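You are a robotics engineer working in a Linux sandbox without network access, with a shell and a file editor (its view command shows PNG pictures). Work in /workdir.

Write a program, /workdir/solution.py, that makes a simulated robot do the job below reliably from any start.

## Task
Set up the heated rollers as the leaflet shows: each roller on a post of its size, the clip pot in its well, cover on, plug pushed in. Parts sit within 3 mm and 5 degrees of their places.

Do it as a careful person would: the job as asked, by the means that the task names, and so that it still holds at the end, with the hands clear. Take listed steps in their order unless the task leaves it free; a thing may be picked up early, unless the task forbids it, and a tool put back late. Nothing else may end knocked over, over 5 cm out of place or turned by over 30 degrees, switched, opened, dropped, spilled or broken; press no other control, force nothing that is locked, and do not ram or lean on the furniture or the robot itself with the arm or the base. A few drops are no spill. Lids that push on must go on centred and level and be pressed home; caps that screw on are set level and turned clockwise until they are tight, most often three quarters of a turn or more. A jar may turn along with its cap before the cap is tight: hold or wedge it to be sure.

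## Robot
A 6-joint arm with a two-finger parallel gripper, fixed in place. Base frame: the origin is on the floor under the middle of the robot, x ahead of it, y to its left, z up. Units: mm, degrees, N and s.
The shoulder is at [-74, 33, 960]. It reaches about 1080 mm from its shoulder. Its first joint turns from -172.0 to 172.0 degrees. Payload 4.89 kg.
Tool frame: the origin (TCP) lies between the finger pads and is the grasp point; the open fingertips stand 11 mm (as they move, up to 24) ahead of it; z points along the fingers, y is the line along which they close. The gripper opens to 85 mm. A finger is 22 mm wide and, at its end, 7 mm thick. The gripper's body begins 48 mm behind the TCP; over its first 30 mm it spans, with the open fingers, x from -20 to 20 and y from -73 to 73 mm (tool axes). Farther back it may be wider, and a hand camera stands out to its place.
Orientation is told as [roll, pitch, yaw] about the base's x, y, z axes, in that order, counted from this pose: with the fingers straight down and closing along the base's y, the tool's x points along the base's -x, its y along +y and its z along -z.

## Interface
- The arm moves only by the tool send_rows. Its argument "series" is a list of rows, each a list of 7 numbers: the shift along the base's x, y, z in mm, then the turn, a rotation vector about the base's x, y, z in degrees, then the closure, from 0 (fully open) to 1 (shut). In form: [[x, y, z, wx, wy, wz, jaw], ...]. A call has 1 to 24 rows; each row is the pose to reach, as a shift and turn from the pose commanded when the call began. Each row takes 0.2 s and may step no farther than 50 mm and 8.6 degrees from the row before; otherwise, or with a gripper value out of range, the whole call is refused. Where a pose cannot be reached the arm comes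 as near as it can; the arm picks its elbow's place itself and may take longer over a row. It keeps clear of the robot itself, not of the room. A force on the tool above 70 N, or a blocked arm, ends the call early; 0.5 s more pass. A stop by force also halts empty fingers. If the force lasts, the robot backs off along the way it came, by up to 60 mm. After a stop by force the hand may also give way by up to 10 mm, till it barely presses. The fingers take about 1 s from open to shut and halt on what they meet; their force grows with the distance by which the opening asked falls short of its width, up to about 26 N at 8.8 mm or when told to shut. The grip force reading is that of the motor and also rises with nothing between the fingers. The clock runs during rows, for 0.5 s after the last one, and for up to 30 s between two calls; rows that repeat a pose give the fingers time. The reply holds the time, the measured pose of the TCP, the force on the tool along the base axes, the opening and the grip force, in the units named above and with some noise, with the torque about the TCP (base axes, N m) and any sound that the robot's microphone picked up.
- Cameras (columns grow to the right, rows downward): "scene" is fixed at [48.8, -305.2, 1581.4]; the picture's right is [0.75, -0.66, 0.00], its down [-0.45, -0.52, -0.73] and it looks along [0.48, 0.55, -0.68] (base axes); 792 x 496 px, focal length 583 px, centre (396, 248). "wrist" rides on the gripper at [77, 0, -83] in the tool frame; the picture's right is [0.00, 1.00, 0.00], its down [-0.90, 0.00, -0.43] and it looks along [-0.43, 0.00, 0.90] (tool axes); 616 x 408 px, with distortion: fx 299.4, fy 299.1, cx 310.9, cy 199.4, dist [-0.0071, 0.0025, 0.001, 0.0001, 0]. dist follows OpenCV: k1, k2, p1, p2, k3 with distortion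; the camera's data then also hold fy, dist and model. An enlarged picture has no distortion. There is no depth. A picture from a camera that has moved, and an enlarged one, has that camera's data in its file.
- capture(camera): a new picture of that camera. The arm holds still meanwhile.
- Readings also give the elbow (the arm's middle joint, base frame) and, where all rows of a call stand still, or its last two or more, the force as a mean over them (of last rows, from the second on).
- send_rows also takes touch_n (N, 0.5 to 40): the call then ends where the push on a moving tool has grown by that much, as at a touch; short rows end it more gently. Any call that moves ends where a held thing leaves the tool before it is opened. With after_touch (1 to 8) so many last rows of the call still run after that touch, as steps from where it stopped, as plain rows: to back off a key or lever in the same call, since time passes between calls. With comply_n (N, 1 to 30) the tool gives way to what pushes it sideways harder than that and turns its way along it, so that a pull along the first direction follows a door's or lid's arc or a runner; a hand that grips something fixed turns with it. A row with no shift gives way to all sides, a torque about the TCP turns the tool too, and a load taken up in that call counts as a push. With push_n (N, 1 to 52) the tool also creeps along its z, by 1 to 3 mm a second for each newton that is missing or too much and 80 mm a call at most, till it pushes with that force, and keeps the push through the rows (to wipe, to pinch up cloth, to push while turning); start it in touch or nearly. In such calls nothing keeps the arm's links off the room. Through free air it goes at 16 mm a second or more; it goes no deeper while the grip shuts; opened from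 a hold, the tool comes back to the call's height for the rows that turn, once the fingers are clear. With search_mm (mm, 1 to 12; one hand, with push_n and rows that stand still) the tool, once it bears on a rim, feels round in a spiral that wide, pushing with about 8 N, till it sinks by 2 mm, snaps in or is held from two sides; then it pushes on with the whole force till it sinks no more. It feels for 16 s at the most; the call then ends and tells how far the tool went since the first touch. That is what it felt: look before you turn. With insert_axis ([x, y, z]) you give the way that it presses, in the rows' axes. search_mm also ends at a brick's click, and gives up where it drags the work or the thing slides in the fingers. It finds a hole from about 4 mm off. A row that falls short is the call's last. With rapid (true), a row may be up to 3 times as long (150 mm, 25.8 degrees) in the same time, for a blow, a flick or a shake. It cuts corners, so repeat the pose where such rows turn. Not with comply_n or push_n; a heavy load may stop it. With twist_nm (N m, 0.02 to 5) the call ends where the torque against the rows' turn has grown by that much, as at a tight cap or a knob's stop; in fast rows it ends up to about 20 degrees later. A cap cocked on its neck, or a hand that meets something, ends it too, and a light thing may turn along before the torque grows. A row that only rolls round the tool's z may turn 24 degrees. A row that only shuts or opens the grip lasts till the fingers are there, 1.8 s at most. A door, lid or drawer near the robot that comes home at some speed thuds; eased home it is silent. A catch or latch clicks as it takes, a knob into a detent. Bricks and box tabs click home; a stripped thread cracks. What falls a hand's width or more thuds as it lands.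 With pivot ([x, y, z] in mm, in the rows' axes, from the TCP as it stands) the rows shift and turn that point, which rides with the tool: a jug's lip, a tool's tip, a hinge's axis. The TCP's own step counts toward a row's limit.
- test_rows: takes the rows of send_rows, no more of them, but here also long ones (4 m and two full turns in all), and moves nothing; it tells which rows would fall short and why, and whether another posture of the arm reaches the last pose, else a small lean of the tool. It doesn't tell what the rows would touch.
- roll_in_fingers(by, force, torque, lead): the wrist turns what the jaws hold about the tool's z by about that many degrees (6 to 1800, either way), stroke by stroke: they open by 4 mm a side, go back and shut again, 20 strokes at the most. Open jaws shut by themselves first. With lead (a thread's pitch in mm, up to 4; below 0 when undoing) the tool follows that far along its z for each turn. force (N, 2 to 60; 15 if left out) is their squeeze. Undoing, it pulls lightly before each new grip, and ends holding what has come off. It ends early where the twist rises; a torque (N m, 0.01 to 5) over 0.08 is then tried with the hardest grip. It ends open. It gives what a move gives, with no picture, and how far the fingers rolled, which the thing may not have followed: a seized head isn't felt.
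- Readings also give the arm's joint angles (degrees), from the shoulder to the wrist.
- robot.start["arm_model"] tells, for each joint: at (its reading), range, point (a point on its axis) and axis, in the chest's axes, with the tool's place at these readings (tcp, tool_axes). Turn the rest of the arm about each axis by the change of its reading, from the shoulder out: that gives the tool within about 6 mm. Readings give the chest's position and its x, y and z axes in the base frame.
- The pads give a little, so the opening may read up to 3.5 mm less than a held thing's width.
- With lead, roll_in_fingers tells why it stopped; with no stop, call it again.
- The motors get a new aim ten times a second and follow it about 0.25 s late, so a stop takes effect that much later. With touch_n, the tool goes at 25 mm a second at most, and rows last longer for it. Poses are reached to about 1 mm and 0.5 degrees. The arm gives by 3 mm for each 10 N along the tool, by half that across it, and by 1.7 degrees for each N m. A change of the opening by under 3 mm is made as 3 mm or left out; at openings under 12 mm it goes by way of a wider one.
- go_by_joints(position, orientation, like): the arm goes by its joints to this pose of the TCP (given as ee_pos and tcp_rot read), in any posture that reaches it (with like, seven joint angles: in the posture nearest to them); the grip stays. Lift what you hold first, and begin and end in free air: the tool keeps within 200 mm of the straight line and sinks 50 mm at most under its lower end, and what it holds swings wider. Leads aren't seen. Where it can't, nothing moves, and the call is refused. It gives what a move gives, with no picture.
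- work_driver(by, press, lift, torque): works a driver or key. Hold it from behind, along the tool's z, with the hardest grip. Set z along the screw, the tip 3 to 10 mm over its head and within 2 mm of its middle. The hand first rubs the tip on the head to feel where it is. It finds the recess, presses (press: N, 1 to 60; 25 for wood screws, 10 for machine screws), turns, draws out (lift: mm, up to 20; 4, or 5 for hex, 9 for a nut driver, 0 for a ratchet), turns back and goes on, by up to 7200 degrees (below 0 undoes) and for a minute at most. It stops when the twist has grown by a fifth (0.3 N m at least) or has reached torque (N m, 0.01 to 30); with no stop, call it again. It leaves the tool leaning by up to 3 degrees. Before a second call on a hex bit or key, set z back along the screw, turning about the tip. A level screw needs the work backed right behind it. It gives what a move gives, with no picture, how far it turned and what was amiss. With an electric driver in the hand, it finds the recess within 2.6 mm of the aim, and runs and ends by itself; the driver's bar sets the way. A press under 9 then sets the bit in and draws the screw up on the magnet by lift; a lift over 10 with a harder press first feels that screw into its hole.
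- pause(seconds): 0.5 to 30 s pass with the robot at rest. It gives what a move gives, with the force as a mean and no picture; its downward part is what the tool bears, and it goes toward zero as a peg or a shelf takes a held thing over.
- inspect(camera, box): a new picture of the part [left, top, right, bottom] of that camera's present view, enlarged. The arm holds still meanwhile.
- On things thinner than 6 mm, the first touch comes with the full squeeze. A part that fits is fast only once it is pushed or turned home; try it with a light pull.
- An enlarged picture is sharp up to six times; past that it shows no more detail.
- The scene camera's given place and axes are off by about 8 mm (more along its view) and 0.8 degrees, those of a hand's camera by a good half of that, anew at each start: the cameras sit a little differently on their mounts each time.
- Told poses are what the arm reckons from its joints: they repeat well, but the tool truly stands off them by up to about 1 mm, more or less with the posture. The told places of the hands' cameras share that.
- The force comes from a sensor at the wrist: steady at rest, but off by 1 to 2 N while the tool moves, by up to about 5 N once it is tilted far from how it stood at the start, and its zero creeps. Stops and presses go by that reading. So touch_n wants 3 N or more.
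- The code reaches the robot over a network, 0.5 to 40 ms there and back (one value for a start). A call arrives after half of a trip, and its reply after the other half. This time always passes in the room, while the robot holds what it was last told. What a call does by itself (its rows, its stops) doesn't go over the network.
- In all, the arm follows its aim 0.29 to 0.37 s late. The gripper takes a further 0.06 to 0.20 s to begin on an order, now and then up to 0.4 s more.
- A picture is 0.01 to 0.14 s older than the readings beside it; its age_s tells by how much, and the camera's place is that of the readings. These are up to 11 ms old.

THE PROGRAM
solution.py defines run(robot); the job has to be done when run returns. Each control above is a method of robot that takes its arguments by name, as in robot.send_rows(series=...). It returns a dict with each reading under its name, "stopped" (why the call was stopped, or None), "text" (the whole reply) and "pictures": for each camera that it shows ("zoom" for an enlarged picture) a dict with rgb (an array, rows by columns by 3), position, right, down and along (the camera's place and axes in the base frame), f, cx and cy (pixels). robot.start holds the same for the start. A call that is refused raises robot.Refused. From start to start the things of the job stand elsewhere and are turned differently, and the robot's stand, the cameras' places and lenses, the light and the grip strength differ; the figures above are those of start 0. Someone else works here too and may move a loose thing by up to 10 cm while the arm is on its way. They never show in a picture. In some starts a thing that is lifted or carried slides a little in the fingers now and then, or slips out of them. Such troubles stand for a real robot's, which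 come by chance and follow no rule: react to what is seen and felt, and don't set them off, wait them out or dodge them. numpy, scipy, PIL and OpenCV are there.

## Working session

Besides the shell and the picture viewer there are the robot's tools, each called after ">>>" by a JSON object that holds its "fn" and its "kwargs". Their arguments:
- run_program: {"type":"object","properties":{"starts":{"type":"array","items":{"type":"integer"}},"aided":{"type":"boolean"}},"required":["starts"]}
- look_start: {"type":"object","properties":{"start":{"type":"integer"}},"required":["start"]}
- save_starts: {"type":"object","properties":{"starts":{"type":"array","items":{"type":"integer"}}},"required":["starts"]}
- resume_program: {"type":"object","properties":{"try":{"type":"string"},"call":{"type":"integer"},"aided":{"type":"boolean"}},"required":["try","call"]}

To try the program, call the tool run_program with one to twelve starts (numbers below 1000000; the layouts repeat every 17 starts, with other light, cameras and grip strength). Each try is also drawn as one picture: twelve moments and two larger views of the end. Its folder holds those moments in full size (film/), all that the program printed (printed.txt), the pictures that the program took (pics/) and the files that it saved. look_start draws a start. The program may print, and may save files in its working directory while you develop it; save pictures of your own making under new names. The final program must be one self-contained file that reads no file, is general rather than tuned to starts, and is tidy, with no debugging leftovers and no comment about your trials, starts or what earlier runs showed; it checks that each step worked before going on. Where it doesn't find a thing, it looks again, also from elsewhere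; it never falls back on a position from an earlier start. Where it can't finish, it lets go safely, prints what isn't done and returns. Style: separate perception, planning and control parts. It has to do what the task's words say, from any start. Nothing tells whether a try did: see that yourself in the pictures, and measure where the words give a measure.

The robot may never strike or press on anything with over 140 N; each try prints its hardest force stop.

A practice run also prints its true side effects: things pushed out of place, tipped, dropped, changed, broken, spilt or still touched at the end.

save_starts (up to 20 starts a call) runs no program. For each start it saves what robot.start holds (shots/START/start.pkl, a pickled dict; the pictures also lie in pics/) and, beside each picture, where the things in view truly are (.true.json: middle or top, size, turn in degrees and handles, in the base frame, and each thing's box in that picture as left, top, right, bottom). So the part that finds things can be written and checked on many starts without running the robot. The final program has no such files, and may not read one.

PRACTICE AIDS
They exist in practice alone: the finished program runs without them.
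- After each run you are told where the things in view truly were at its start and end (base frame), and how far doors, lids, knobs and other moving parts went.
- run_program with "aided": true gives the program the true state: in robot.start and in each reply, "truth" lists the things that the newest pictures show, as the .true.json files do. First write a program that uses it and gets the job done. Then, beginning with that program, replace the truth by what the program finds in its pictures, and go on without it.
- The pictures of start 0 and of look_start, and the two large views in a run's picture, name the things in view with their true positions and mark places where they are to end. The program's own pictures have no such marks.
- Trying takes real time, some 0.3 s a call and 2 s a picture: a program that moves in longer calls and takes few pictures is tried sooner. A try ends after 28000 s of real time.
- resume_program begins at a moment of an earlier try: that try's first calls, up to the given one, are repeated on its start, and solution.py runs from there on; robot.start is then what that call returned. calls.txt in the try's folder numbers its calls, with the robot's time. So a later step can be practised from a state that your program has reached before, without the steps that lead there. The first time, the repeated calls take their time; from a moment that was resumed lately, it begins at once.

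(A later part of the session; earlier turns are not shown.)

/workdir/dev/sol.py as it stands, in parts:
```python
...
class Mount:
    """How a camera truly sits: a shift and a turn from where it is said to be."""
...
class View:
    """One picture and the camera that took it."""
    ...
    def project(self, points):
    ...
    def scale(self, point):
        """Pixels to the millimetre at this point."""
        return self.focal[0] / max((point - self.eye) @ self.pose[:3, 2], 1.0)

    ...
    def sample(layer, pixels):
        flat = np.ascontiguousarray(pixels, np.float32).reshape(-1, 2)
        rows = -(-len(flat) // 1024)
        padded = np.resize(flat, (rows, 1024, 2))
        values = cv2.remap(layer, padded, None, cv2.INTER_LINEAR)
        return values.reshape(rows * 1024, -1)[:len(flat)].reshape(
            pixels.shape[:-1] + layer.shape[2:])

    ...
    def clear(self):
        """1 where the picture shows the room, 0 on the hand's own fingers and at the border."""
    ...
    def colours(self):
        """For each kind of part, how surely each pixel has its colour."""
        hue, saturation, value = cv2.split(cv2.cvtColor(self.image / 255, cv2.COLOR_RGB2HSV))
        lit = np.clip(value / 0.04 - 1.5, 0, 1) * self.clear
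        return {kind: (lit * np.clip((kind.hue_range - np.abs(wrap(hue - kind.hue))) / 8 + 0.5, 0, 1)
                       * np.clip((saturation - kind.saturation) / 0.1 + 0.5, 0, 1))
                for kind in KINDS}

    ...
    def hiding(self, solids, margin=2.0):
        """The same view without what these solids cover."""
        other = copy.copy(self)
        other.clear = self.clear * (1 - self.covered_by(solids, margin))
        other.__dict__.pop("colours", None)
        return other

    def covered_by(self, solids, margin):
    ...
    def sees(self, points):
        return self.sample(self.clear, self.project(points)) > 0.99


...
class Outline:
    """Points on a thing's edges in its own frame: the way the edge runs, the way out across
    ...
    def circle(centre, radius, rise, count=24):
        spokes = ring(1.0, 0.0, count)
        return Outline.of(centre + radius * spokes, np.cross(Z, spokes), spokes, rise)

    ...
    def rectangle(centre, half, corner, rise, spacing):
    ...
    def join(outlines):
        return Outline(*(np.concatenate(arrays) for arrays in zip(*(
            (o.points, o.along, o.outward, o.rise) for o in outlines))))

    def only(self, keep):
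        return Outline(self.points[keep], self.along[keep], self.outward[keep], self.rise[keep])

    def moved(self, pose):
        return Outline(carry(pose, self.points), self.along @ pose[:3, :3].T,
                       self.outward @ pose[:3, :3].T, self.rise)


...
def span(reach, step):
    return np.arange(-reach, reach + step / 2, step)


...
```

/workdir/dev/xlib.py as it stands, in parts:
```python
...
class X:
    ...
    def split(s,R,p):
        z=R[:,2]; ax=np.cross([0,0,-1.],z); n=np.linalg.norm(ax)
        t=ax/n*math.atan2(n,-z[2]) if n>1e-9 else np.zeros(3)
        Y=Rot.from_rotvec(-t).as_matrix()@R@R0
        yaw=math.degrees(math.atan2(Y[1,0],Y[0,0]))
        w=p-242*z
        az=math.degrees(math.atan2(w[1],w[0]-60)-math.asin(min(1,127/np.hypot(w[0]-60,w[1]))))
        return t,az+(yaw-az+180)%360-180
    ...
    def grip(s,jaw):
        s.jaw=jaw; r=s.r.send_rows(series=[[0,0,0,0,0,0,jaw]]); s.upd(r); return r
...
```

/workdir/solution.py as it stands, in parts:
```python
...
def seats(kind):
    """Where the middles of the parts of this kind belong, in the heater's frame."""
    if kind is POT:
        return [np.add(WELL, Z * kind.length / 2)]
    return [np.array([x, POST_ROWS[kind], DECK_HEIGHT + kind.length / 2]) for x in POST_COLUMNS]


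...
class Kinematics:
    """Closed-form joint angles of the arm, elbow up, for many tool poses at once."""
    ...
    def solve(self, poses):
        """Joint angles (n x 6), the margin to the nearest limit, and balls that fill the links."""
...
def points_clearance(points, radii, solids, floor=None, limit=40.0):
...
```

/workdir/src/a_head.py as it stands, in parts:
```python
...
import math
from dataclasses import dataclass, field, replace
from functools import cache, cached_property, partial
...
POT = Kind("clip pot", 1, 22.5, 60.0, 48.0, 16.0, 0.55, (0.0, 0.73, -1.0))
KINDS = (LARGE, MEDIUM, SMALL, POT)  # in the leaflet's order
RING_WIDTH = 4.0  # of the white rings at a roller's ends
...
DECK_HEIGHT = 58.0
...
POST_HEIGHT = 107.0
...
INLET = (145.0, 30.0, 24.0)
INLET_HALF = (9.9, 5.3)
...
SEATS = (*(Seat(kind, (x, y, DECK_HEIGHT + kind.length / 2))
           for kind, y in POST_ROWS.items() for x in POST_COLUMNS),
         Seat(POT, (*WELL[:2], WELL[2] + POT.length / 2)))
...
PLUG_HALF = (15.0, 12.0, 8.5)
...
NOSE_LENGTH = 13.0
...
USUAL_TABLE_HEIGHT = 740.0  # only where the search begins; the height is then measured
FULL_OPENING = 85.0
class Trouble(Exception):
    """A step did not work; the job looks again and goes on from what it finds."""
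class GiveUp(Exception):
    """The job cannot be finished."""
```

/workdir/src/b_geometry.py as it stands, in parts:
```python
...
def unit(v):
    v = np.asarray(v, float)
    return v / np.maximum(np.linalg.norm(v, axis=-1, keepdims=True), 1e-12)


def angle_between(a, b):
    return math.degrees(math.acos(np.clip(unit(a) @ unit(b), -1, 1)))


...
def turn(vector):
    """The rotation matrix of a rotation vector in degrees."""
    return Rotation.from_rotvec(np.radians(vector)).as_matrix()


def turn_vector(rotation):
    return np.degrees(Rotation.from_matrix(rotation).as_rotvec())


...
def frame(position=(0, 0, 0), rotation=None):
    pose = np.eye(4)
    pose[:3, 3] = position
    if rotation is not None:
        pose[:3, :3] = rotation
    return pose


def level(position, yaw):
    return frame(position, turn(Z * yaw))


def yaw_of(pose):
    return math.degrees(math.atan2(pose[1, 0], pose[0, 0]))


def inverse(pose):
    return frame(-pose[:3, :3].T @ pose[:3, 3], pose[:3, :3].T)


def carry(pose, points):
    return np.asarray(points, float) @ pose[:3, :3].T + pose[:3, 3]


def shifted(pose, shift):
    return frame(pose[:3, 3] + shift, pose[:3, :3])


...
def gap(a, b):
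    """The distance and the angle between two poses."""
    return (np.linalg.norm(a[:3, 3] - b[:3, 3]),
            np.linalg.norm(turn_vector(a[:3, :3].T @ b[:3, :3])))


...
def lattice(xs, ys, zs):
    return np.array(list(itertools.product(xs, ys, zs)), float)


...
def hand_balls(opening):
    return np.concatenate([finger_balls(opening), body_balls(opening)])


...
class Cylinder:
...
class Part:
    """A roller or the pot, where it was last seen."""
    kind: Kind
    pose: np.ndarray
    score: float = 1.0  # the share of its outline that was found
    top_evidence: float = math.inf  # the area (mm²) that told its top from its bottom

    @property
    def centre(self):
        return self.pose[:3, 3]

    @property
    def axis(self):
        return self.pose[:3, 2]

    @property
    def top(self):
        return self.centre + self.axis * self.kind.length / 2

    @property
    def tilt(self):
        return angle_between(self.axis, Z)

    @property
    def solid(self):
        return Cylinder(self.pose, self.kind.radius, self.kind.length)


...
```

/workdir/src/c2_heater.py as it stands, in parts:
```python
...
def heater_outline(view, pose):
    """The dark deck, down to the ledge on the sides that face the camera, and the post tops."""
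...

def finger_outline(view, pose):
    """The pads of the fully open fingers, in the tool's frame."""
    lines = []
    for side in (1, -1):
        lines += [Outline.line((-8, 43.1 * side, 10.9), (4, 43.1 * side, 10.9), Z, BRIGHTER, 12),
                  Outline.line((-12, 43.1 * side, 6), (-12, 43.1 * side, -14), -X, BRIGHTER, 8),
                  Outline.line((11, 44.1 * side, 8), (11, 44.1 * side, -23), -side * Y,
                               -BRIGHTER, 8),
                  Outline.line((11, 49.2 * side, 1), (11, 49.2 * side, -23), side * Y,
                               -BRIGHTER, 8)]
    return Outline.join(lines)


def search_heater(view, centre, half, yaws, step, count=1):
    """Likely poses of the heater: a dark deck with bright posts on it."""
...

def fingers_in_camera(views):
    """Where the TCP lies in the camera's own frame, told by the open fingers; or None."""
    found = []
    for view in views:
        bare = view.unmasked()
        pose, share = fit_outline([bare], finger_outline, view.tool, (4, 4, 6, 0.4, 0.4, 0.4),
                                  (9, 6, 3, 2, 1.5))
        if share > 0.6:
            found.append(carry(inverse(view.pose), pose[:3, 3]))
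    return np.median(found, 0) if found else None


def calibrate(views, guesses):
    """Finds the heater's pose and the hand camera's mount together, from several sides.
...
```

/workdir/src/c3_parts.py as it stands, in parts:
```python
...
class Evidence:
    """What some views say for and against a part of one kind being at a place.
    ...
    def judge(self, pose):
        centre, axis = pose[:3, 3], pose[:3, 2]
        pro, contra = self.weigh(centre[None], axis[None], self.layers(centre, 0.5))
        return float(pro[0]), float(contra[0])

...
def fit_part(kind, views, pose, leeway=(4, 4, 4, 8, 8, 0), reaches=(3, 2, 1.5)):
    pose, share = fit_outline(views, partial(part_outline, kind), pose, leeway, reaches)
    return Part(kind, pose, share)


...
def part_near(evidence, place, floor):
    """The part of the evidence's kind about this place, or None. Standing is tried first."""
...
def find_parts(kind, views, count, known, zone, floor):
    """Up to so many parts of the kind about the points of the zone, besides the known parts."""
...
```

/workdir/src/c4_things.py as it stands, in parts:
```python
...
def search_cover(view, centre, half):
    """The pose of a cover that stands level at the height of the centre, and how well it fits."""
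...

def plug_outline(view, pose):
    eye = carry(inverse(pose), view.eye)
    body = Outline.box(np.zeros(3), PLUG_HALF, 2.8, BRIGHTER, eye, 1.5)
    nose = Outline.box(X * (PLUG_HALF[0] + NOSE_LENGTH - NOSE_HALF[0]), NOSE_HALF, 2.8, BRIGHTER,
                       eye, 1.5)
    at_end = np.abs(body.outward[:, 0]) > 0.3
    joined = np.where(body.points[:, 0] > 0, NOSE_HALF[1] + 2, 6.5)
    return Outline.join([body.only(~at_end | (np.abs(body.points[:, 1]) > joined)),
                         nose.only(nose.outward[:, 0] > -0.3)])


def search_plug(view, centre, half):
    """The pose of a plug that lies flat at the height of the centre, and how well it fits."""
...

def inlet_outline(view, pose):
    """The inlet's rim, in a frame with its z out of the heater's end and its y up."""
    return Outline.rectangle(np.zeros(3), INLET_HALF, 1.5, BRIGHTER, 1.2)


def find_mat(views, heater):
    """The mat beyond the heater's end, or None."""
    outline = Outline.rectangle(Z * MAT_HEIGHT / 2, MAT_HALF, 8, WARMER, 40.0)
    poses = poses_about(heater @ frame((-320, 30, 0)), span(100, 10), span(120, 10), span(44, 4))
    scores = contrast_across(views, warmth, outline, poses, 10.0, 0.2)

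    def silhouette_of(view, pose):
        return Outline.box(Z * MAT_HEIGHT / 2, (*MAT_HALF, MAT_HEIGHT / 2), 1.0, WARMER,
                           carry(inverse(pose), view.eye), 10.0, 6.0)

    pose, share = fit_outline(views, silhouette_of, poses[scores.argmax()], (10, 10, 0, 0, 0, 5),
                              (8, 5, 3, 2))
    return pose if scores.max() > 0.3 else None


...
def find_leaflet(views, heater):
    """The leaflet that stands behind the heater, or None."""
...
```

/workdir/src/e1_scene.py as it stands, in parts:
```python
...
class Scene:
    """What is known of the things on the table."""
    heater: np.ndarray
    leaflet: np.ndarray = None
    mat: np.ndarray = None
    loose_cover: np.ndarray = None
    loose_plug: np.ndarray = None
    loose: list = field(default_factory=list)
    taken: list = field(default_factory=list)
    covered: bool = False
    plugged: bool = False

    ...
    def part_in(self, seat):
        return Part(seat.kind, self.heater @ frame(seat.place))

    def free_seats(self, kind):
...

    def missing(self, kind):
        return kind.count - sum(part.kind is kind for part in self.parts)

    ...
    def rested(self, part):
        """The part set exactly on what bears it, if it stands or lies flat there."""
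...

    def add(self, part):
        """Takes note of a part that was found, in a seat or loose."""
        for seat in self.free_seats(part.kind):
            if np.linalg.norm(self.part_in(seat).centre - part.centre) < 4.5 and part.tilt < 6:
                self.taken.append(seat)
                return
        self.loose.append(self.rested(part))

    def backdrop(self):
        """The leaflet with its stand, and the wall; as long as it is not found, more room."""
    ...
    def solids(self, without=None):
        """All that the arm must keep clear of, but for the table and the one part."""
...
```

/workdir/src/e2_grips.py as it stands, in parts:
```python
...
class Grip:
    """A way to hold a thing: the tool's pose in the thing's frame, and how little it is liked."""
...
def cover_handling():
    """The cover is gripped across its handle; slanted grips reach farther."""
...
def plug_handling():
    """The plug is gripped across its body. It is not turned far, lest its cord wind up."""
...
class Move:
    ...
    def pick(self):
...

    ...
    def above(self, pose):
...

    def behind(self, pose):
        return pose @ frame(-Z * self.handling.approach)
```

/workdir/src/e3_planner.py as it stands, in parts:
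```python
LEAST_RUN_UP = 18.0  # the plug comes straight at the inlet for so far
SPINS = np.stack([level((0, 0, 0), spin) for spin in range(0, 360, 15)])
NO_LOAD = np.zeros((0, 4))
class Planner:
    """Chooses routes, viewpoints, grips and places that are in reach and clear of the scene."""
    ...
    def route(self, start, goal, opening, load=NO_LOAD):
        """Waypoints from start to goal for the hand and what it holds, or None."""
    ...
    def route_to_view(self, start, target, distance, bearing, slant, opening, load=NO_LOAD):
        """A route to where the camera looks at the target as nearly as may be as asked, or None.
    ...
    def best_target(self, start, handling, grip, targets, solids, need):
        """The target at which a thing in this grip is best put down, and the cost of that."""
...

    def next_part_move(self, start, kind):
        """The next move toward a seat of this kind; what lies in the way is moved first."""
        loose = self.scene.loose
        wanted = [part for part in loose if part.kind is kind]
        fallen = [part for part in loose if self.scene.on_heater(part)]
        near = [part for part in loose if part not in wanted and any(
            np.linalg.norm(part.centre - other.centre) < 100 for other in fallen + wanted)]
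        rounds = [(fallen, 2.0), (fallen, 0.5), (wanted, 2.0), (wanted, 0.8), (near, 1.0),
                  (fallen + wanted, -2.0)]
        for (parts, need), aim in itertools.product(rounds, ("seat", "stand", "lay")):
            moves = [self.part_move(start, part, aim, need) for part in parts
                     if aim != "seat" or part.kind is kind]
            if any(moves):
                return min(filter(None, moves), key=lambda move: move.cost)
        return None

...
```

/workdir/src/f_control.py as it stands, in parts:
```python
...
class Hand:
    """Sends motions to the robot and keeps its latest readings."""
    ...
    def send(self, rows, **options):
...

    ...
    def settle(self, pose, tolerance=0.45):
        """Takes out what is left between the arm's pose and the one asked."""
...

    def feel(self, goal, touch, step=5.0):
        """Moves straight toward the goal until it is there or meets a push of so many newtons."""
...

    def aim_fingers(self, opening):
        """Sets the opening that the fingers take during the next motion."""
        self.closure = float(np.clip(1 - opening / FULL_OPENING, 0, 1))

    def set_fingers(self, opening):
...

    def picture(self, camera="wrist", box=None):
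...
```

```bash
cd /workdir && python3 - <<'E'
def sub(path,a,b):
    s=open(path).read(); assert s.count(a)==1,(path,a,s.count(a)); open(path,'w').write(s.replace(a,b))
sub('src/b_geometry.py','''that told its top from its bottom
''','''that told its top from its bottom
    examined: bool = False  # from close by
''')
sub('src/b_geometry.py','''def inverse(pose):''','''def bearing_of(direction):
    return math.degrees(math.atan2(direction[1], direction[0]))


def inverse(pose):''')
sub('src/b_geometry.py','''def yaw_of(pose):
    return math.degrees(math.atan2(pose[1, 0], pose[0, 0]))


def bearing_of(direction):
    return math.degrees(math.atan2(direction[1], direction[0]))
''','''def bearing_of(direction):
    return math.degrees(math.atan2(direction[1], direction[0]))


def yaw_of(pose):
    return bearing_of(pose[:3, 0])
''')
sub('src/e1_scene.py','''    heater: np.ndarray
''','''    heater: np.ndarray = None
''')
sub('src/e1_scene.py','''    def add(self, part):
        """Takes note of a part that was found, in a seat or loose."""
        for seat in self.free_seats(part.kind):
            if np.linalg.norm(self.part_in(seat).centre - part.centre) < 4.5 and part.tilt < 6:
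                self.taken.append(seat)
                return
        self.loose.append(self.rested(part))
''','''    def seat_of(self, part):
        """The free seat in which this part sits, or None."""
        return next((seat for seat in self.free_seats(part.kind) if part.tilt < 6
                     and np.linalg.norm(self.part_in(seat).centre - part.centre) < 4.5), None)

    def add(self, part):
        if seat := self.seat_of(part):
            self.taken.append(seat)
        else:
            self.loose.append(self.rested(part))

    def in_front(self, part, eye):
        """The solids of the other parts that lie nearer to the eye than this one."""
        away = np.linalg.norm(part.centre - eye)
        return [other.solid for other in self.parts
                if np.linalg.norm(other.centre - eye) < away
                and np.linalg.norm(other.centre - part.centre) > part.kind.radius]
''')
p='src/e3_planner.py'
sub(p,'''    def next_part_move(self, start, kind):
        """The next move toward a seat of this kind; what lies in the way is moved first."""
''','''    def next_part_move(self, start, kind, only=None):
        """The next move toward a seat of this kind; what lies in the way is moved first."""
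''')
sub(p,'''                     if aim != "seat" or part.kind is kind]''','''                     if only in (None, part) and (aim != "seat" or part.kind is kind)]''')
open(p,'a').write('''
    def run_up(self, move):
        """The tool's pose from which the plug comes at the inlet: as far back as is in reach."""
        poses = np.stack([move.drawn_back(run) for run in (70, 50, 30, LEAST_RUN_UP)])
        room = self.room(poses, hand_balls(move.grip.width), self.scene.solids())
        return poses[np.argmax(np.append(room[:-1] > 2, True))]

    def way_out(self, start):
        """A pose to which the empty hand can back out from among the things."""
        poses = np.stack([start @ frame(-Z * 70), shifted(start, Z * 70), start @ frame(-Z * 30),
                          start])
        return poses[np.argmax(np.append(self.kinematics.solve(poses)[1][:-1] > 0, True))]
''')
sub('src/e2_grips.py','''        return pose @ frame(-Z * self.handling.approach)
''','''        return pose @ frame(-Z * self.handling.approach)

    def drawn_back(self, distance):
        """The tool's pose with the thing so far short of its target along its own x."""
        return self.target @ frame(-X * distance) @ self.grip.tool
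''')
s=open('src/c4_things.py').read(); a=s.index('def inlet_outline'); b=s.index('def find_mat'); open('src/c4_things.py','w').write(s[:a]+s[b:])
sub('src/c2_heater.py','''def finger_outline(''','''def inlet_outline():
    end_face = frame(INLET, np.stack([Y, Z, X], 1))
    return Outline.rectangle(np.zeros(3), INLET_HALF, 1.5, BRIGHTER, 1.5).moved(end_face)


def fit_heater(view, heater, taken, covered, leeway=(3, 3, 0, 0, 0, 1.5), reaches=(9, 4, 2, 1.5)):
    """Fits the heater with parts in the taken seats. Under the cover its deck is left out."""
    hidden = view.covered_by([Part(s.kind, heater @ frame(s.place)).solid for s in taken], 3.0)
    pieces = [Outline.circle(seat.place + Z * seat.kind.length / 2, seat.kind.radius - RING_WIDTH,
                             BRIGHTER, 12) for seat in taken if seat.kind is not POT]
    if unit(carry(inverse(heater), view.eye) - INLET)[0] > 0.3:
        pieces.append(inlet_outline())

    def outline_of(view, pose):
        bare = heater_outline(view, pose)
        shown = view.sample(hidden, view.project(carry(pose, bare.points))) == 0
        return Outline.join([bare.only(shown & (not covered)), *pieces])

    return fit_outline([view], outline_of, heater, leeway, reaches)


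def finger_outline(''')
sub('src/c2_heater.py','''def fingers_in_camera(''','''def find_heater(view, centre, half, yaws, taken=(), covered=False, rise=0.0):
    """The heater about this place in a close view, or None; it may stand higher by the rise."""
    fits = [fit_heater(view, pose, taken, covered, (10, 10, rise, 0, 0, 5), (5, 3, 2))
            for pose, _ in search_heater(view, centre, half, yaws, 4.0, 3)]
    pose, share = max(fits, key=lambda fit: fit[1])
    return pose if share > 0.45 else None


def fingers_in_camera(''')
open('src/c3_parts.py','a').write('''

def follow_part(view, part):
    """The part after the small slide and turn on its support that this view shows."""
    leeway = (5, 5, 0, 0, 0, 0 if part.tilt < 1 else 6)
    pose, share = fit_outline([view], partial(part_outline, part.kind), part.pose, leeway,
                              (10, 5, 2.5, 1.5), frame(part.centre))
    return replace(part, pose=pose, score=share)


def verdict_on(part, views, others):
    """True if the views show the part where it is said to be, False if not, None if hidden."""
    alike = [other for other in others if other.kind is part.kind
             and np.linalg.norm(other.centre - part.centre) > part.kind.radius]
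    pro, contra = Evidence(part.kind, views, alike).judge(part.pose)
    return None if max(pro, contra) < 120 else pro > 2 * contra


def stray_colour(view, place, solids):
    """The area (mm²) in the parts' colours about this place that the solids do not explain."""
    about = view.covered_by([Cylinder(frame(place), 60.0, 50.0)], 0.0)
    stray = (sum(view.colours.values()) > 0.7) & (about > view.covered_by(solids, 5.0))
    return cv2.erode(stray.astype(np.uint8), np.ones((5, 5))).sum() / view.scale(place) ** 2
''')
f='src/f_control.py'
sub(f,'''    def aim_fingers(''','''    def search(self, direction, push=8.0, width=5.0):
        """Feels round on a rim, pushing this way, until the held thing sinks in."""
        self.send([np.zeros(6)] * 2, push_n=push, search_mm=width,
                  insert_axis=[float(v) for v in direction])

    def short_of(self, goal, direction):
        return float((goal[:3, 3] - self.pose[:3, 3]) @ direction)

    def holds(self, width):
        return -4.0 < self.opening - width < 2.5

    def aim_fingers(''')
sub('src/c4_things.py','''def plug_outline(view, pose):
''','''def plug_outline(view, pose, with_nose=True):
''')
sub('src/c4_things.py','nose.only(nose.outward[:, 0] > -0.3)])','nose.only((nose.outward[:, 0] > -0.3) & with_nose)])')
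E
cat > src/g_scout.py <<'E'


class Pilot:
    """Takes the hand, with what it holds, along planned routes, and takes pictures."""

    def __init__(self, robot, scene):
        kinematics = Kinematics(robot.start)
        self.hand = Hand(robot, kinematics)
        self.mount = Mount()
        self.lens = View(robot.start["pictures"]["wrist"], self.mount)
        self.planner = Planner(kinematics, inverse(self.hand.pose) @ self.lens.told, scene)
        self.held = None  # the move under way, while its thing is in the fingers

    @property
    def bulk(self):
        """The opening and the load to plan for."""
        if self.held:
            return self.held.grip.width, self.held.load
        return max(self.hand.opening, FULL_OPENING * (1 - self.hand.closure)), NO_LOAD

    def go(self, route):
        if route is None:
            raise Trouble("there is no free way for the hand")
        self.hand.move(*route)

    def travel(self, goal):
        self.go(self.planner.route(self.hand.pose, goal, *self.bulk))

    def snap(self, point=None, zoom=1.0):
        """A view from where the hand is; with a point, enlarged about that point."""
        box = None
        if point is not None:
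            local = carry(inverse(self.hand.pose @ self.planner.camera), point)
            half = self.lens.size / (2 * zoom)
            middle = np.clip(self.lens.centre + self.lens.focal * local[:2] / local[2], half,
                             self.lens.size - half)
            box = [*(middle - half), *(middle + half)]
        return View(self.hand.picture("wrist", box), self.mount, self.hand.pose, self.hand.opening)

    def look_at(self, point, distance, bearing, slant, zoom=None):
        if not self.held:
            self.hand.aim_fingers(FULL_OPENING)
        self.go(self.planner.route_to_view(self.hand.pose, point, distance, bearing, slant,
                                           *self.bulk))
        return self.snap(point, zoom) if zoom else self.snap()


class Scout:
    """Takes the camera to where it can see, and keeps the scene up to date."""

    # Where to look, one place after the other, in the heater's frame.
    PART_PLACES = ((-320, 30), (-40, -30), (-330, -150), (-400, 150), (0, -170), (230, 30))
    END_PLACES = ((270, 0), (420, 20), (240, 170), (260, -160), (0, -120), (-300, 0))

    def __init__(self, pilot, scene):
        self.pilot, self.scene = pilot, scene
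        self.fresh = False  # nothing was handled since the last survey

    def place(self, x, y, z=0.0):
        return carry(self.scene.heater, (x, y, z))

    def look_from_front(self, point, distance, aside=0.0, slant=20.0):
        return self.pilot.look_at(point, distance, yaw_of(self.scene.heater) - 90 + aside, slant)

    def look_round(self, point):
        return [self.look_from_front(point, *wish) for wish in ((420, 10), (400, 80), (400, -50, 10))]

    # ---- The heater

    def heater_guesses(self):
        """Where the scene camera shows something like the heater; then all round the robot."""
        base = self.pilot.planner.kinematics.origin * (1, 1, 0) + Z * USUAL_TABLE_HEIGHT
        for _ in range(2):
            view = View(self.pilot.hand.picture("scene"), Mount())
            for pose, _ in search_heater(view, base + X * 240, 900, range(0, 360, 4), 6.0, 3):
                outward = pose[:3, 3] - base
                if 300 < np.linalg.norm(outward) < 950:
                    yield pose if pose[:3, 1] @ outward > 0 else pose @ SPINS[12]
        for bearing in (0, 35, 70, -35, -70):
            yield level(base + turn(Z * bearing) @ X * 580, bearing - 90)

    def locate_heater(self):
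        """Finds the heater and the camera's mount. Gives the views that showed it."""
        scene = self.scene
        for scene.heater in self.heater_guesses():
            try:
                views = [self.look_from_front(self.place(0, 0, 70), 390)]
            except Trouble:
                continue
            first = find_heater(views[0], self.place(0, 0), 260, range(0, 360, 4), rise=10)
            if first is None:
                continue
            scene.heater = first
            views += [self.look_from_front(self.place(0, 0, 70), 350, *wish)
                      for wish in ((-80, 30), (80, 10))]
            guesses = [find_heater(view, first[:3, 3], 60, yaw_of(first) + span(8, 4), rise=10)
                       for view in views]
            if all(guess is not None for guess in guesses):
                scene.heater, share = calibrate(views, guesses)
                if share > 0.55:
                    return views
        raise GiveUp("the heater was not found")

    def first_look(self):
        scene = self.scene
        near = self.locate_heater()
        end = self.look_from_front(self.place(*self.END_PLACES[0], 50), 450, -20, 15)
        around = self.look_round(self.place(*self.PART_PLACES[0], 35))
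        scene.heater, share = calibrate([*near, end, *around], [scene.heater] * 7)
        if share < 0.45:
            raise Trouble("the heater was moved")
        scene.mat = find_mat(around, scene.heater)
        scene.leaflet = find_leaflet(near + around, scene.heater)
        self.note_cover(end, self.place(330, 0))
        self.survey(first_views=around)

    def track_heater(self, view):
        """Whether the view shows the heater about where it was. If so, notes just where."""
        scene = self.scene
        pose, share = fit_heater(view, scene.heater, scene.taken, scene.covered)
        if share > 0.5:
            scene.heater = pose
        return share > 0.5

    def review_heater(self):
        """Looks at the heater from above, and seeks it if it was moved. Gives the view."""
        scene = self.scene
        for distance, aside, slant in ((330, 0, 15), (400, 70, 10), (400, -70, 10), (480, 0, 5)):
            view = self.look_from_front(self.place(0, 0, 70), distance, aside, slant)
            if self.track_heater(view):
                return view
            found = find_heater(view, self.place(0, 0), 200, yaw_of(scene.heater) + span(60, 3),
                                scene.taken, scene.covered)
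            if found is not None:
                scene.heater = found
                return view
        raise Trouble("the heater is not to be seen")

    # ---- The rollers and the pot

    def check_seats(self, views):
        """Forgets the seated parts that the views show to be gone."""
        scene = self.scene
        scene.taken = [seat for seat in scene.taken
                       if verdict_on(scene.part_in(seat), views, scene.parts) is not False]

    def survey(self, about=None, first_views=None):
        """Finds the loose parts anew, beginning about this point, until none is missing."""
        scene = self.scene
        places = [self.place(*place) for place in self.PART_PLACES]
        if about is not None:
            places.insert(0, about * (1, 1, 0) + Z * scene.table)
        doubtful = list(scene.loose)
        for place in places:
            views, first_views = first_views or self.look_round(place + Z * 35), None
            self.check_seats(views)
            scene.loose = [part for part in scene.loose if part not in doubtful
                           or sum(view.sees(part.centre[None])[0] for view in views) < 2]
            zone = place + lattice(span(320, 8), span(320, 8), (16, 38, 62, 90, 120))
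            zone = zone[points_clearance(zone[:, None], np.zeros(1), scene.backdrop()) > 0]
            for kind in filter(scene.missing, KINDS):
                for part in find_parts(kind, views, scene.missing(kind), scene.parts, zone,
                                       scene.table):
                    scene.add(part)
            if not any(map(scene.missing, KINDS)):
                break
        self.fresh = True

    def examine(self, part):
        """Looks at a part from close by, until it is sure how it lies and which end is its top."""
        scene = self.scene
        side = self.pilot.planner.kinematics.origin - part.centre
        if part.tilt > 5:
            side = part.axis * (-1 if part.tilt < 60 else np.sign(part.axis[:2] @ side[:2]))
        alike = [other for other in scene.parts if other.kind is part.kind and other is not part]
        views, found = [], None
        for aside in (40, -40, 100, -100):
            views.append(self.pilot.look_at(part.centre, 220, bearing_of(side) + aside, 38, 1.6))
            if len(views) > 1:
                found = part_near(Evidence(part.kind, views, alike), part.centre, scene.table)
                if found is None or found.top_evidence > 150:
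                    break
        scene.loose.remove(part)
        if found is None:
            raise Trouble(f"a {part.kind.name} is not where it was seen")
        scene.add(replace(found, examined=True))

    def sight_part(self, part):
        """Looks from where the hand is at the part and its neighbours. Gives the part as seen."""
        scene, view = self.scene, self.pilot.snap()
        near = [other for other in scene.loose if np.linalg.norm(other.centre - part.centre) < 110]
        seen = {other: follow_part(view.hiding(scene.in_front(other, view.eye)), other)
                for other in near}
        verdicts = {other: verdict_on(seen[other], [view], scene.parts) for other in near}
        if seen[part].score < 0.45 or not verdicts[part]:
            scene.loose.remove(part)
            raise Trouble(f"a {part.kind.name} is not where it was seen")
        for other in near:
            if other is part or (seen[other].score > 0.6 and verdicts[other]):
                scene.loose[scene.loose.index(other)] = seen[other]
        known = [other.solid for other in scene.parts] + scene.backdrop()[:1]
        if not self.fresh and (False in verdicts.values()
                               or stray_colour(view, part.centre, known) > 150):
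            raise Trouble("things about the part were moved")
        return seen[part]

    def confirm_part(self, part):
        """Checks that the part just released sits in its seat, and notes that."""
        scene, view = self.scene, self.pilot.snap()
        seen = fit_part(part.kind, [view.hiding(scene.in_front(part, view.eye))], part.pose,
                        (1.5, 1.5, 3, 2, 2, 0), (4, 2, 1.5))
        if seen.score < 0.45 or gap(seen.pose, part.pose)[0] > 3 or seen.tilt > 4:
            raise Trouble(f"a {part.kind.name} does not sit in its place")
        scene.add(part)

    # ---- The cover and the plug

    def note_cover(self, view, about):
        pose, share = search_cover(view, about, 260)
        self.scene.loose_cover = pose if share > 0.5 else None
        return share > 0.5

    def find_cover(self):
        scene = self.scene
        places = [self.place(*place) for place in self.END_PLACES]
        if scene.loose_cover is not None:
            places.insert(0, scene.loose_cover[:3, 3])
        for place in places:
            if self.note_cover(self.look_from_front(place + Z * 50, 420, 0, 15), place):
                return
        raise Trouble("the cover is not to be seen")

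    def find_plug(self):
        scene = self.scene
        places = [self.place(*place) for place in ((220, 110), *self.END_PLACES[:4])]
        if scene.loose_plug is not None:
            places.insert(0, scene.loose_plug[:3, 3] - Z * PLUG_HALF[2])
        for place in places:
            pose, share = search_plug(self.look_from_front(place, 300, 45, 15), place, 170)
            if share > 0.7:
                scene.loose_plug = pose
                return
        raise Trouble("the plug is not to be seen")

    def sight_thing(self, handling, pose):
        """Looks from where the hand is at the cover or the plug. Gives its pose as seen."""
        pose, share = fit_outline([self.pilot.snap()], handling.outline, pose, (5, 5, 0, 0, 0, 4),
                                  (10, 5, 2.5, 1.5))
        if share < 0.45:
            raise Trouble(f"the {handling.name} is not where it was seen")
        return pose

    def check_hold(self, view, move):
        """Notes how the thing now sits in the fingers; it may have slid or swung between them."""
        pose, share = fit_outline([view], move.handling.outline, view.tool @ inverse(move.grip.tool),
                                  (3, 0.4, 3, 0.3, 4, 0.3), (14, 7, 3, 2, 1.5),
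                                  view.tool @ frame(Z * 12))
        if share < 0.4:
            raise Trouble(f"the {move.handling.name} has shifted in the fingers")
        move.grip = Grip(inverse(pose) @ view.tool, move.grip.width)

    def confirm_cover(self):
        """Checks that the cover just released sits level on the heater, and notes that."""
        scene = self.scene
        pose, share = fit_outline([self.pilot.snap()], cover_outline, scene.cover_seat,
                                  (2, 2, 3, 1, 2, 1), (6, 3, 2))
        distance, angle = gap(pose, scene.cover_seat)
        if share < 0.35 or distance > 3.5 or angle > 2:
            raise Trouble("the cover does not sit in its place")
        scene.covered = True

    def look_at_inlet(self):
        view = self.pilot.look_at(self.place(*INLET) + Z * 40, 290, yaw_of(self.scene.heater) - 25, 38)
        if not self.track_heater(view):
            self.review_heater()
        return view

    def confirm_plug(self):
        """Checks that the plug's body lies against the heater, and notes that."""
        scene, view = self.scene, self.look_at_inlet()
        pose, share = fit_outline([view], partial(plug_outline, with_nose=False), scene.plug_seat,
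                                  (4, 2, 0.3, 0, 0, 3), (6, 3, 1.5))
        if share < 0.4 or gap(pose, scene.plug_seat)[0] > 3:
            raise Trouble("the plug does not sit in the inlet")
        scene.plugged = True
E
cat > src/h_job.py <<'E'


class Job:
    """The steps of the leaflet, each of them checked, and the ways back from a step that failed."""

    MOST_TROUBLES = 24
    MOST_STEPS = 150

    def __init__(self, robot):
        self.mishaps = (Trouble, robot.Refused, np.linalg.LinAlgError, cv2.error)
        self.scene = Scene()
        self.pilot = Pilot(robot, self.scene)
        self.hand, self.planner = self.pilot.hand, self.pilot.planner
        self.scout = Scout(self.pilot, self.scene)
        self.begun = False
        self.upset = False

    def run(self):
        troubles = 0
        for _ in range(self.MOST_STEPS):
            step = self.next_step()
            if step is None:
                return
            try:
                step()
            except self.mishaps as trouble:
                print(f"Looking again: {trouble}.")
                self.upset, troubles = self.begun, troubles + 1
                if troubles > self.MOST_TROUBLES:
                    break
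        raise GiveUp("too many steps failed")

    def next_step(self):
        if not self.begun:
            return self.begin
        if self.upset:
            return self.recover
        for kind in KINDS:
            if self.scene.free_seats(kind):
                return partial(self.bring_part, kind)
        if not self.scene.covered:
            return self.put_cover_on
        return None if self.scene.plugged else self.plug_in

    def left_to_do(self):
        scene = self.scene
        left = [f"{len(scene.free_seats(kind))} x {kind.name}" for kind in KINDS
                if scene.free_seats(kind)]
        return left + ["cover"] * (not scene.covered) + ["plug"] * (not scene.plugged)

    # ---- The steps

    def begin(self):
        self.scout.first_look()
        self.begun = True

    def bring_part(self, kind):
        """One move toward seating a part of this kind."""
        move = self.planner.next_part_move(self.hand.pose, kind)
        if move is None:
            raise Trouble(f"no {kind.name} can be taken")
        part = move.part
        if not part.examined and (part.tilt > 1 or part.kind is POT or part.top_evidence < 150):
            self.scout.examine(part)
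            return
        self.approach(move)
        part = self.scout.sight_part(part)
        move = self.planner.next_part_move(self.hand.pose, kind, only=part)
        if move is None:
            return
        self.take(move)
        if move.home:
            self.lower_home(move, POST_HEIGHT - DECK_HEIGHT + 8)
            self.release(move)
            self.scout.confirm_part(Part(kind, move.target))
        else:
            self.set_down(move, move.place)
            self.scene.add(Part(part.kind, move.target))

    def put_cover_on(self):
        scene, scout = self.scene, self.scout
        scout.check_seats([scout.review_heater()])
        if len(scene.taken) < len(SEATS):
            raise Trouble("a part has left its place")
        scout.find_cover()
        self.approach(self.planned(self.planner.cover_move))
        scene.loose_cover = scout.sight_thing(cover_handling(), scene.loose_cover)
        move = self.planned(self.planner.cover_move)
        self.take(move)
        self.lower_home(move, 20.0)
        self.hand.feel(shifted(self.hand.pose, -Z * 4), 10.0, 1.0)
        self.release(move)
        scout.confirm_cover()

    def plug_in(self):
        scene, scout = self.scene, self.scout
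        scout.look_at_inlet()
        scout.find_plug()
        self.approach(self.planned(self.planner.plug_move))
        scene.loose_plug = scout.sight_thing(plug_handling(), scene.loose_plug)
        move = self.planned(self.planner.plug_move)
        self.take(move)
        if move.home:
            self.push_home(move)
            self.release(move)
            scout.confirm_plug()
        else:
            self.set_down(move, move.place)
            scene.loose_plug = move.target

    def recover(self):
        """Empties the hand and brings the scene up to date."""
        about = self.hand.pose[:3, 3]
        self.empty_hand()
        self.scout.review_heater()
        if not self.scene.covered:
            self.scout.survey(about)
        self.upset = False

    # ---- Taking and putting

    def planned(self, plan):
        move = plan(self.hand.pose)
        if move is None:
            raise Trouble("the next thing is out of reach")
        return move

    def approach(self, move):
        self.hand.aim_fingers(move.opening)
        self.pilot.travel(move.behind(move.pick))

    def take(self, move):
        hand, name = self.hand, move.handling.name
        if max(gap(hand.pose, move.behind(move.pick))) > 0.8:
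            self.approach(move)
        self.scout.fresh = False
        if move.part:
            self.scene.loose.remove(move.part)
        if hand.feel(move.pick, 6.0) and gap(hand.pose, move.pick)[0] > 2.5:
            raise Trouble(f"the fingers met something on their way to the {name}")
        hand.set_fingers(0.0)
        if not hand.holds(move.grip.width):
            raise Trouble(f"the fingers did not close on the {name}")
        if move.handling.name == "cover":
            self.scene.loose_cover = None
        self.pilot.held = move
        hand.move(move.above(move.pick))

    def release(self, move):
        self.hand.set_fingers(move.opening)
        self.pilot.held = None
        self.hand.move(move.behind(self.hand.pose))

    def set_down(self, move, pose):
        """Brings the tool down to this pose, or to where the thing touches, and lets go."""
        self.pilot.travel(move.above(pose))
        self.hand.feel(shifted(pose, -Z * 3), 4.0, 4.0)
        self.release(move)

    def line_up(self, move):
        """Checks the hold and the heater from over the seat. False if the heater was moved."""
        scene, view = self.scene, self.pilot.snap()
        self.scout.check_hold(view, move)
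        if move.part:
            view = view.hiding([Part(move.part.kind, view.tool @ inverse(move.grip.tool)).solid])
        seat = inverse(scene.heater) @ move.target
        in_place = self.scout.track_heater(view)
        if not in_place:
            self.scout.review_heater()
        move.target, cost = self.planner.best_target(
            self.hand.pose, move.handling, move.grip,
            scene.heater @ seat @ (SPINS if move.part else SPINS[:1]), scene.solids(), 0.0)
        if cost == np.inf:
            raise Trouble(f"the {move.handling.name} cannot be put home in this grip")
        return in_place

    def lower_home(self, move, free_height):
        """Lowers the thing into its seat, feeling its way for the last stretch."""
        hand = self.hand
        for attempt in range(4):
            self.pilot.travel(move.above(move.place))
            if not self.line_up(move):
                continue
            if max(gap(hand.pose, move.above(move.place))) > 3:
                continue
            hand.move(shifted(move.place, Z * free_height))
            hand.feel(shifted(move.place, -Z * 2), 7.0)
            if attempt and hand.short_of(move.place, -Z) > 2.5:
                hand.search(-Z)
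            if hand.short_of(move.place, -Z) <= 2.5:
                return
            hand.move(move.above(move.place))
        raise Trouble(f"the {move.handling.name} does not go home")

    def push_home(self, move):
        """Pushes the plug into the inlet until it snaps."""
        hand, inward = self.hand, move.target[:3, 0]
        for attempt in range(3):
            self.pilot.travel(self.planner.run_up(move))
            self.scout.check_hold(self.pilot.snap(), move)
            hand.feel(move.drawn_back(LEAST_RUN_UP), 6.0)
            hand.settle(move.drawn_back(LEAST_RUN_UP))
            hand.sounds.clear()
            hand.feel(move.drawn_back(NOSE_LENGTH - 6), 10.0, 2.0)
            if attempt and hand.short_of(move.place, inward) > NOSE_LENGTH - 3:
                hand.search(inward, width=3.0)
            if hand.short_of(move.place, inward) <= NOSE_LENGTH - 3:
                for beyond in (2.0, 4.0, 7.0):
                    hand.feel(move.drawn_back(-beyond), 25.0, 1.5)
                    if any("snap" in sound for sound in hand.sounds):
                        return
            hand.move(move.drawn_back(LEAST_RUN_UP + 4))
        raise Trouble("the plug does not snap in")

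    def empty_hand(self):
        """Puts what the fingers hold back where it came from, and backs away."""
        hand, move = self.hand, self.pilot.held
        if move and hand.holds(move.grip.width):
            self.set_down(move, move.pick)
            return
        self.pilot.held = None
        if hand.closure == 1:
            hand.set_fingers(max(hand.opening + 10, 15))
        if hand.pose[2, 3] < self.scene.table + 200:
            hand.move(self.planner.way_out(hand.pose))

    def let_go(self):
        """Leaves nothing in the fingers, and the hand clear of the things."""
        hand = self.hand
        with suppress(*self.mishaps):
            if self.begun:
                self.empty_hand()
        with suppress(*self.mishaps):
            if self.pilot.held:
                hand.feel(shifted(hand.pose, -Z * (hand.pose[2, 3] - self.scene.table)), 4.0)
                self.release(self.pilot.held)


def run(robot):
    job = Job(robot)
    try:
        job.run()
    except GiveUp as reason:
        job.let_go()
        print(f"Not done, as {reason}: {', '.join(job.left_to_do())}.")
    else:
        print("Done: rollers and pot seated, cover on, plug in.")
E
sed -i 's/^from dataclasses import/from contextlib import suppress\nfrom dataclasses import/' src/a_head.py
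cat > dev/z_debug.py <<'E'


# ---- development only: logging
import pickle as _pk, time as _time, traceback as _tb, sys as _sys
np.set_printoptions(precision=1, suppress=True, linewidth=200)
_LOG=[]; _SHOTS=[]; _J={}
def _log(*a):
    j=_J.get('job'); t=j.hand.reading['time'] if j else 0
    _LOG.append(f"{t:6.1f} "+' '.join(str(x) for x in a))
def _truth(name,near):
    L=[t for t in (_J.get('truth') or []) if name.split()[0] in t['name']]
    return min(L,key=lambda t:np.linalg.norm(np.array(t['centre'])-near)) if L else None
def _err(name,c):
    t=_truth(name,c)
    return '' if t is None else f"err{c-np.array(t['centre'])} ttilt {t['tilt']}"
def _rel(p): return carry(inverse(_J['job'].scene.heater),p)
def _wrap(cls,name,after=None,before=None):
    f=getattr(cls,name)
    def g(self,*a,**k):
        if before: before(self,*a,**k)
        r=f(self,*a,**k)
        if after: after(self,r,*a,**k)
        return r
    setattr(cls,name,g)
def _picture(self,camera='wrist',box=None):
    r=self.robot.capture(camera=camera) if box is None else self.robot.inspect(camera=camera,box=[int(v) for v in box])
    p=r['pictures']['zoom' if box is not None else camera]
    if r.get('truth'): _J['truth']=r['truth']
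    fr=[f.name for f in _tb.extract_stack()[:-1] if f.name not in('g','snap','look_at','look_from_front','<listcomp>','look_round')][-1]
    j=_J['job']; sc=j.scene; mv=j.pilot.held
    s={k:v for k,v in p.items() if k!='rgb'}
    s.update(jpg=cv2.imencode('.webp',p['rgb'],[cv2.IMWRITE_WEBP_QUALITY,97])[1].tobytes(),tag=fr,cam=camera,tool=self.pose,opening=self.opening,truth=r.get('truth'),time=self.reading['time'],mount=j.pilot.mount.error.copy(),
      scene=dict(heater=sc.heater,leaflet=sc.leaflet,mat=sc.mat,loose_cover=sc.loose_cover,loose_plug=sc.loose_plug,covered=sc.covered),loose=[(KINDS.index(q.kind),q.pose) for q in sc.loose],taken=[SEATS.index(x) for x in sc.taken],held=mv and (mv.handling.name,mv.grip.tool,mv.target))
    _SHOTS.append(s); _log(f'#{len(_SHOTS)-1}',fr)
    return p
Hand.picture=_picture
_fit=fit_outline
def fit_outline(views,outline_of,pose,leeway,reaches,pivot=None):
    r=_fit(views,outline_of,pose,leeway,reaches,pivot)
    who=_sys._getframe(1).f_code.co_name; who2=_sys._getframe(2).f_code.co_name
    if who in('sight_thing','check_hold','confirm_cover','confirm_plug') or who2 in('track_heater','confirm_part'):
        base=pose if pivot is None else pivot; d=inverse(base)@r[0]@inverse(pose)@base
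        _log('   fit',who if who not in('fit_heater','fit_part') else who2,d[:3,3],turn_vector(d[:3,:3]),f'share {r[1]:.2f}')
    return r
_stray=stray_colour
def stray_colour(*a):
    r=_stray(*a)
    if r>20: _log('   stray',round(r))
    return r
_verdict=verdict_on
def verdict_on(part,*a):
    r=_verdict(part,*a)
    if r is False: _log('   verdict no',part.kind.name,_rel(part.centre))
    return r
def _sent(self,r,rows,**k):
    if k or r: _log('   send',len(rows),k,(r or '')[:60],'F',self.force,_rel(self.pose[:3,3]),[l for l in self.reading['text'].splitlines() if 'heard' in l] or '')
    elif 'heard' in self.reading['text']: _log('   ',[l for l in self.reading['text'].splitlines() if 'heard' in l])
_wrap(Hand,'send',_sent)
def _parts(self,r,*a,**k):
    sc=self.scene; _log('survey: taken',len(sc.taken),'missing',[sc.missing(k) for k in KINDS],'mat',None if sc.mat is None else _rel(sc.mat[:3,3]),'leaf',None if sc.leaflet is None else _rel(sc.leaflet[:3,3]),'H',sc.heater[:3,3],round(yaw_of(sc.heater),2),'mount',self.pilot.mount.error)
    for q in sc.loose: _log('     ',q.kind.name,_rel(q.centre),round(q.tilt),f'{q.score:.2f}',round(q.top_evidence) if q.top_evidence<1e9 else '',_err(q.kind.name,q.centre))
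_wrap(Scout,'survey',_parts)
def _ex(self,r,part):
    q=self.scene.loose[-1] if self.scene.loose else part; _log('examined',q.kind.name,_rel(q.centre),'axis',q.axis@self.scene.heater[:3,:3],round(q.tilt),f'{q.score:.2f}',round(q.top_evidence),'moved',q.centre-part.centre,_err(q.kind.name,q.centre))
_wrap(Scout,'examine',_ex)
_wrap(Scout,'sight_part',lambda s,q,part:_log('   sighted',q.centre-part.centre,f'{q.score:.2f}',_err(q.kind.name,q.centre)))
_wrap(Job,'take',lambda s,r,m:_log('   took',s.hand.opening),lambda s,m:_log('TAKE',m.handling.name,_rel(m.origin[:3,3]),'home' if m.home else 'aside',_rel(m.target[:3,3]),'slant',round(m.grip.slant),'tilt',round(angle_between(m.pick[:3,2],-Z)),f'cost {m.cost:.1f}'))
def _relz(s,m):
    d=inverse(m.place)@s.hand.pose; _log('   release, off',d[:3,3],turn_vector(d[:3,:3]))
_wrap(Job,'release',None,_relz)
_run=run
def print(*a,**k):
    import builtins; _log('PRINT',*a); builtins.print(*a,**k)
def run(robot):
    init=Job.__init__
    def keep(self,r): init(self,r); _J['job']=self
    Job.__init__=keep; t0=_time.time()
    try: _run(robot)
    except Exception: _log(_tb.format_exc()); print(_tb.format_exc()[-600:])
    finally:
        _log('real',round(_time.time()-t0),'cpu',round(_time.process_time()))
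        open('log.txt','w').write('\n'.join(_LOG)+'\n'); _pk.dump(dict(shots=_SHOTS,start={k:v for k,v in robot.start.items() if k not in('pictures',)}),open('data.pkl','wb'))
E
cat > dev/mkdev.sh <<'E'
cd /workdir; cat src/*.py dev/z_debug.py > solution.py; python3 -c "import ast;ast.parse(open('solution.py').read())"
E
bash dev/mkdev.sh; python3 -c "import solution"; wc solution.py; python3 -m pyflakes solution.py 2>&1 | head; df -h /workdir | tail -1; du -sh runs
```

```text
  2419  12462 109050 solution.py
python3.13: No module named pyflakes
/dev/vda        252G  2.0G   80G   3% /
497M	runs
```

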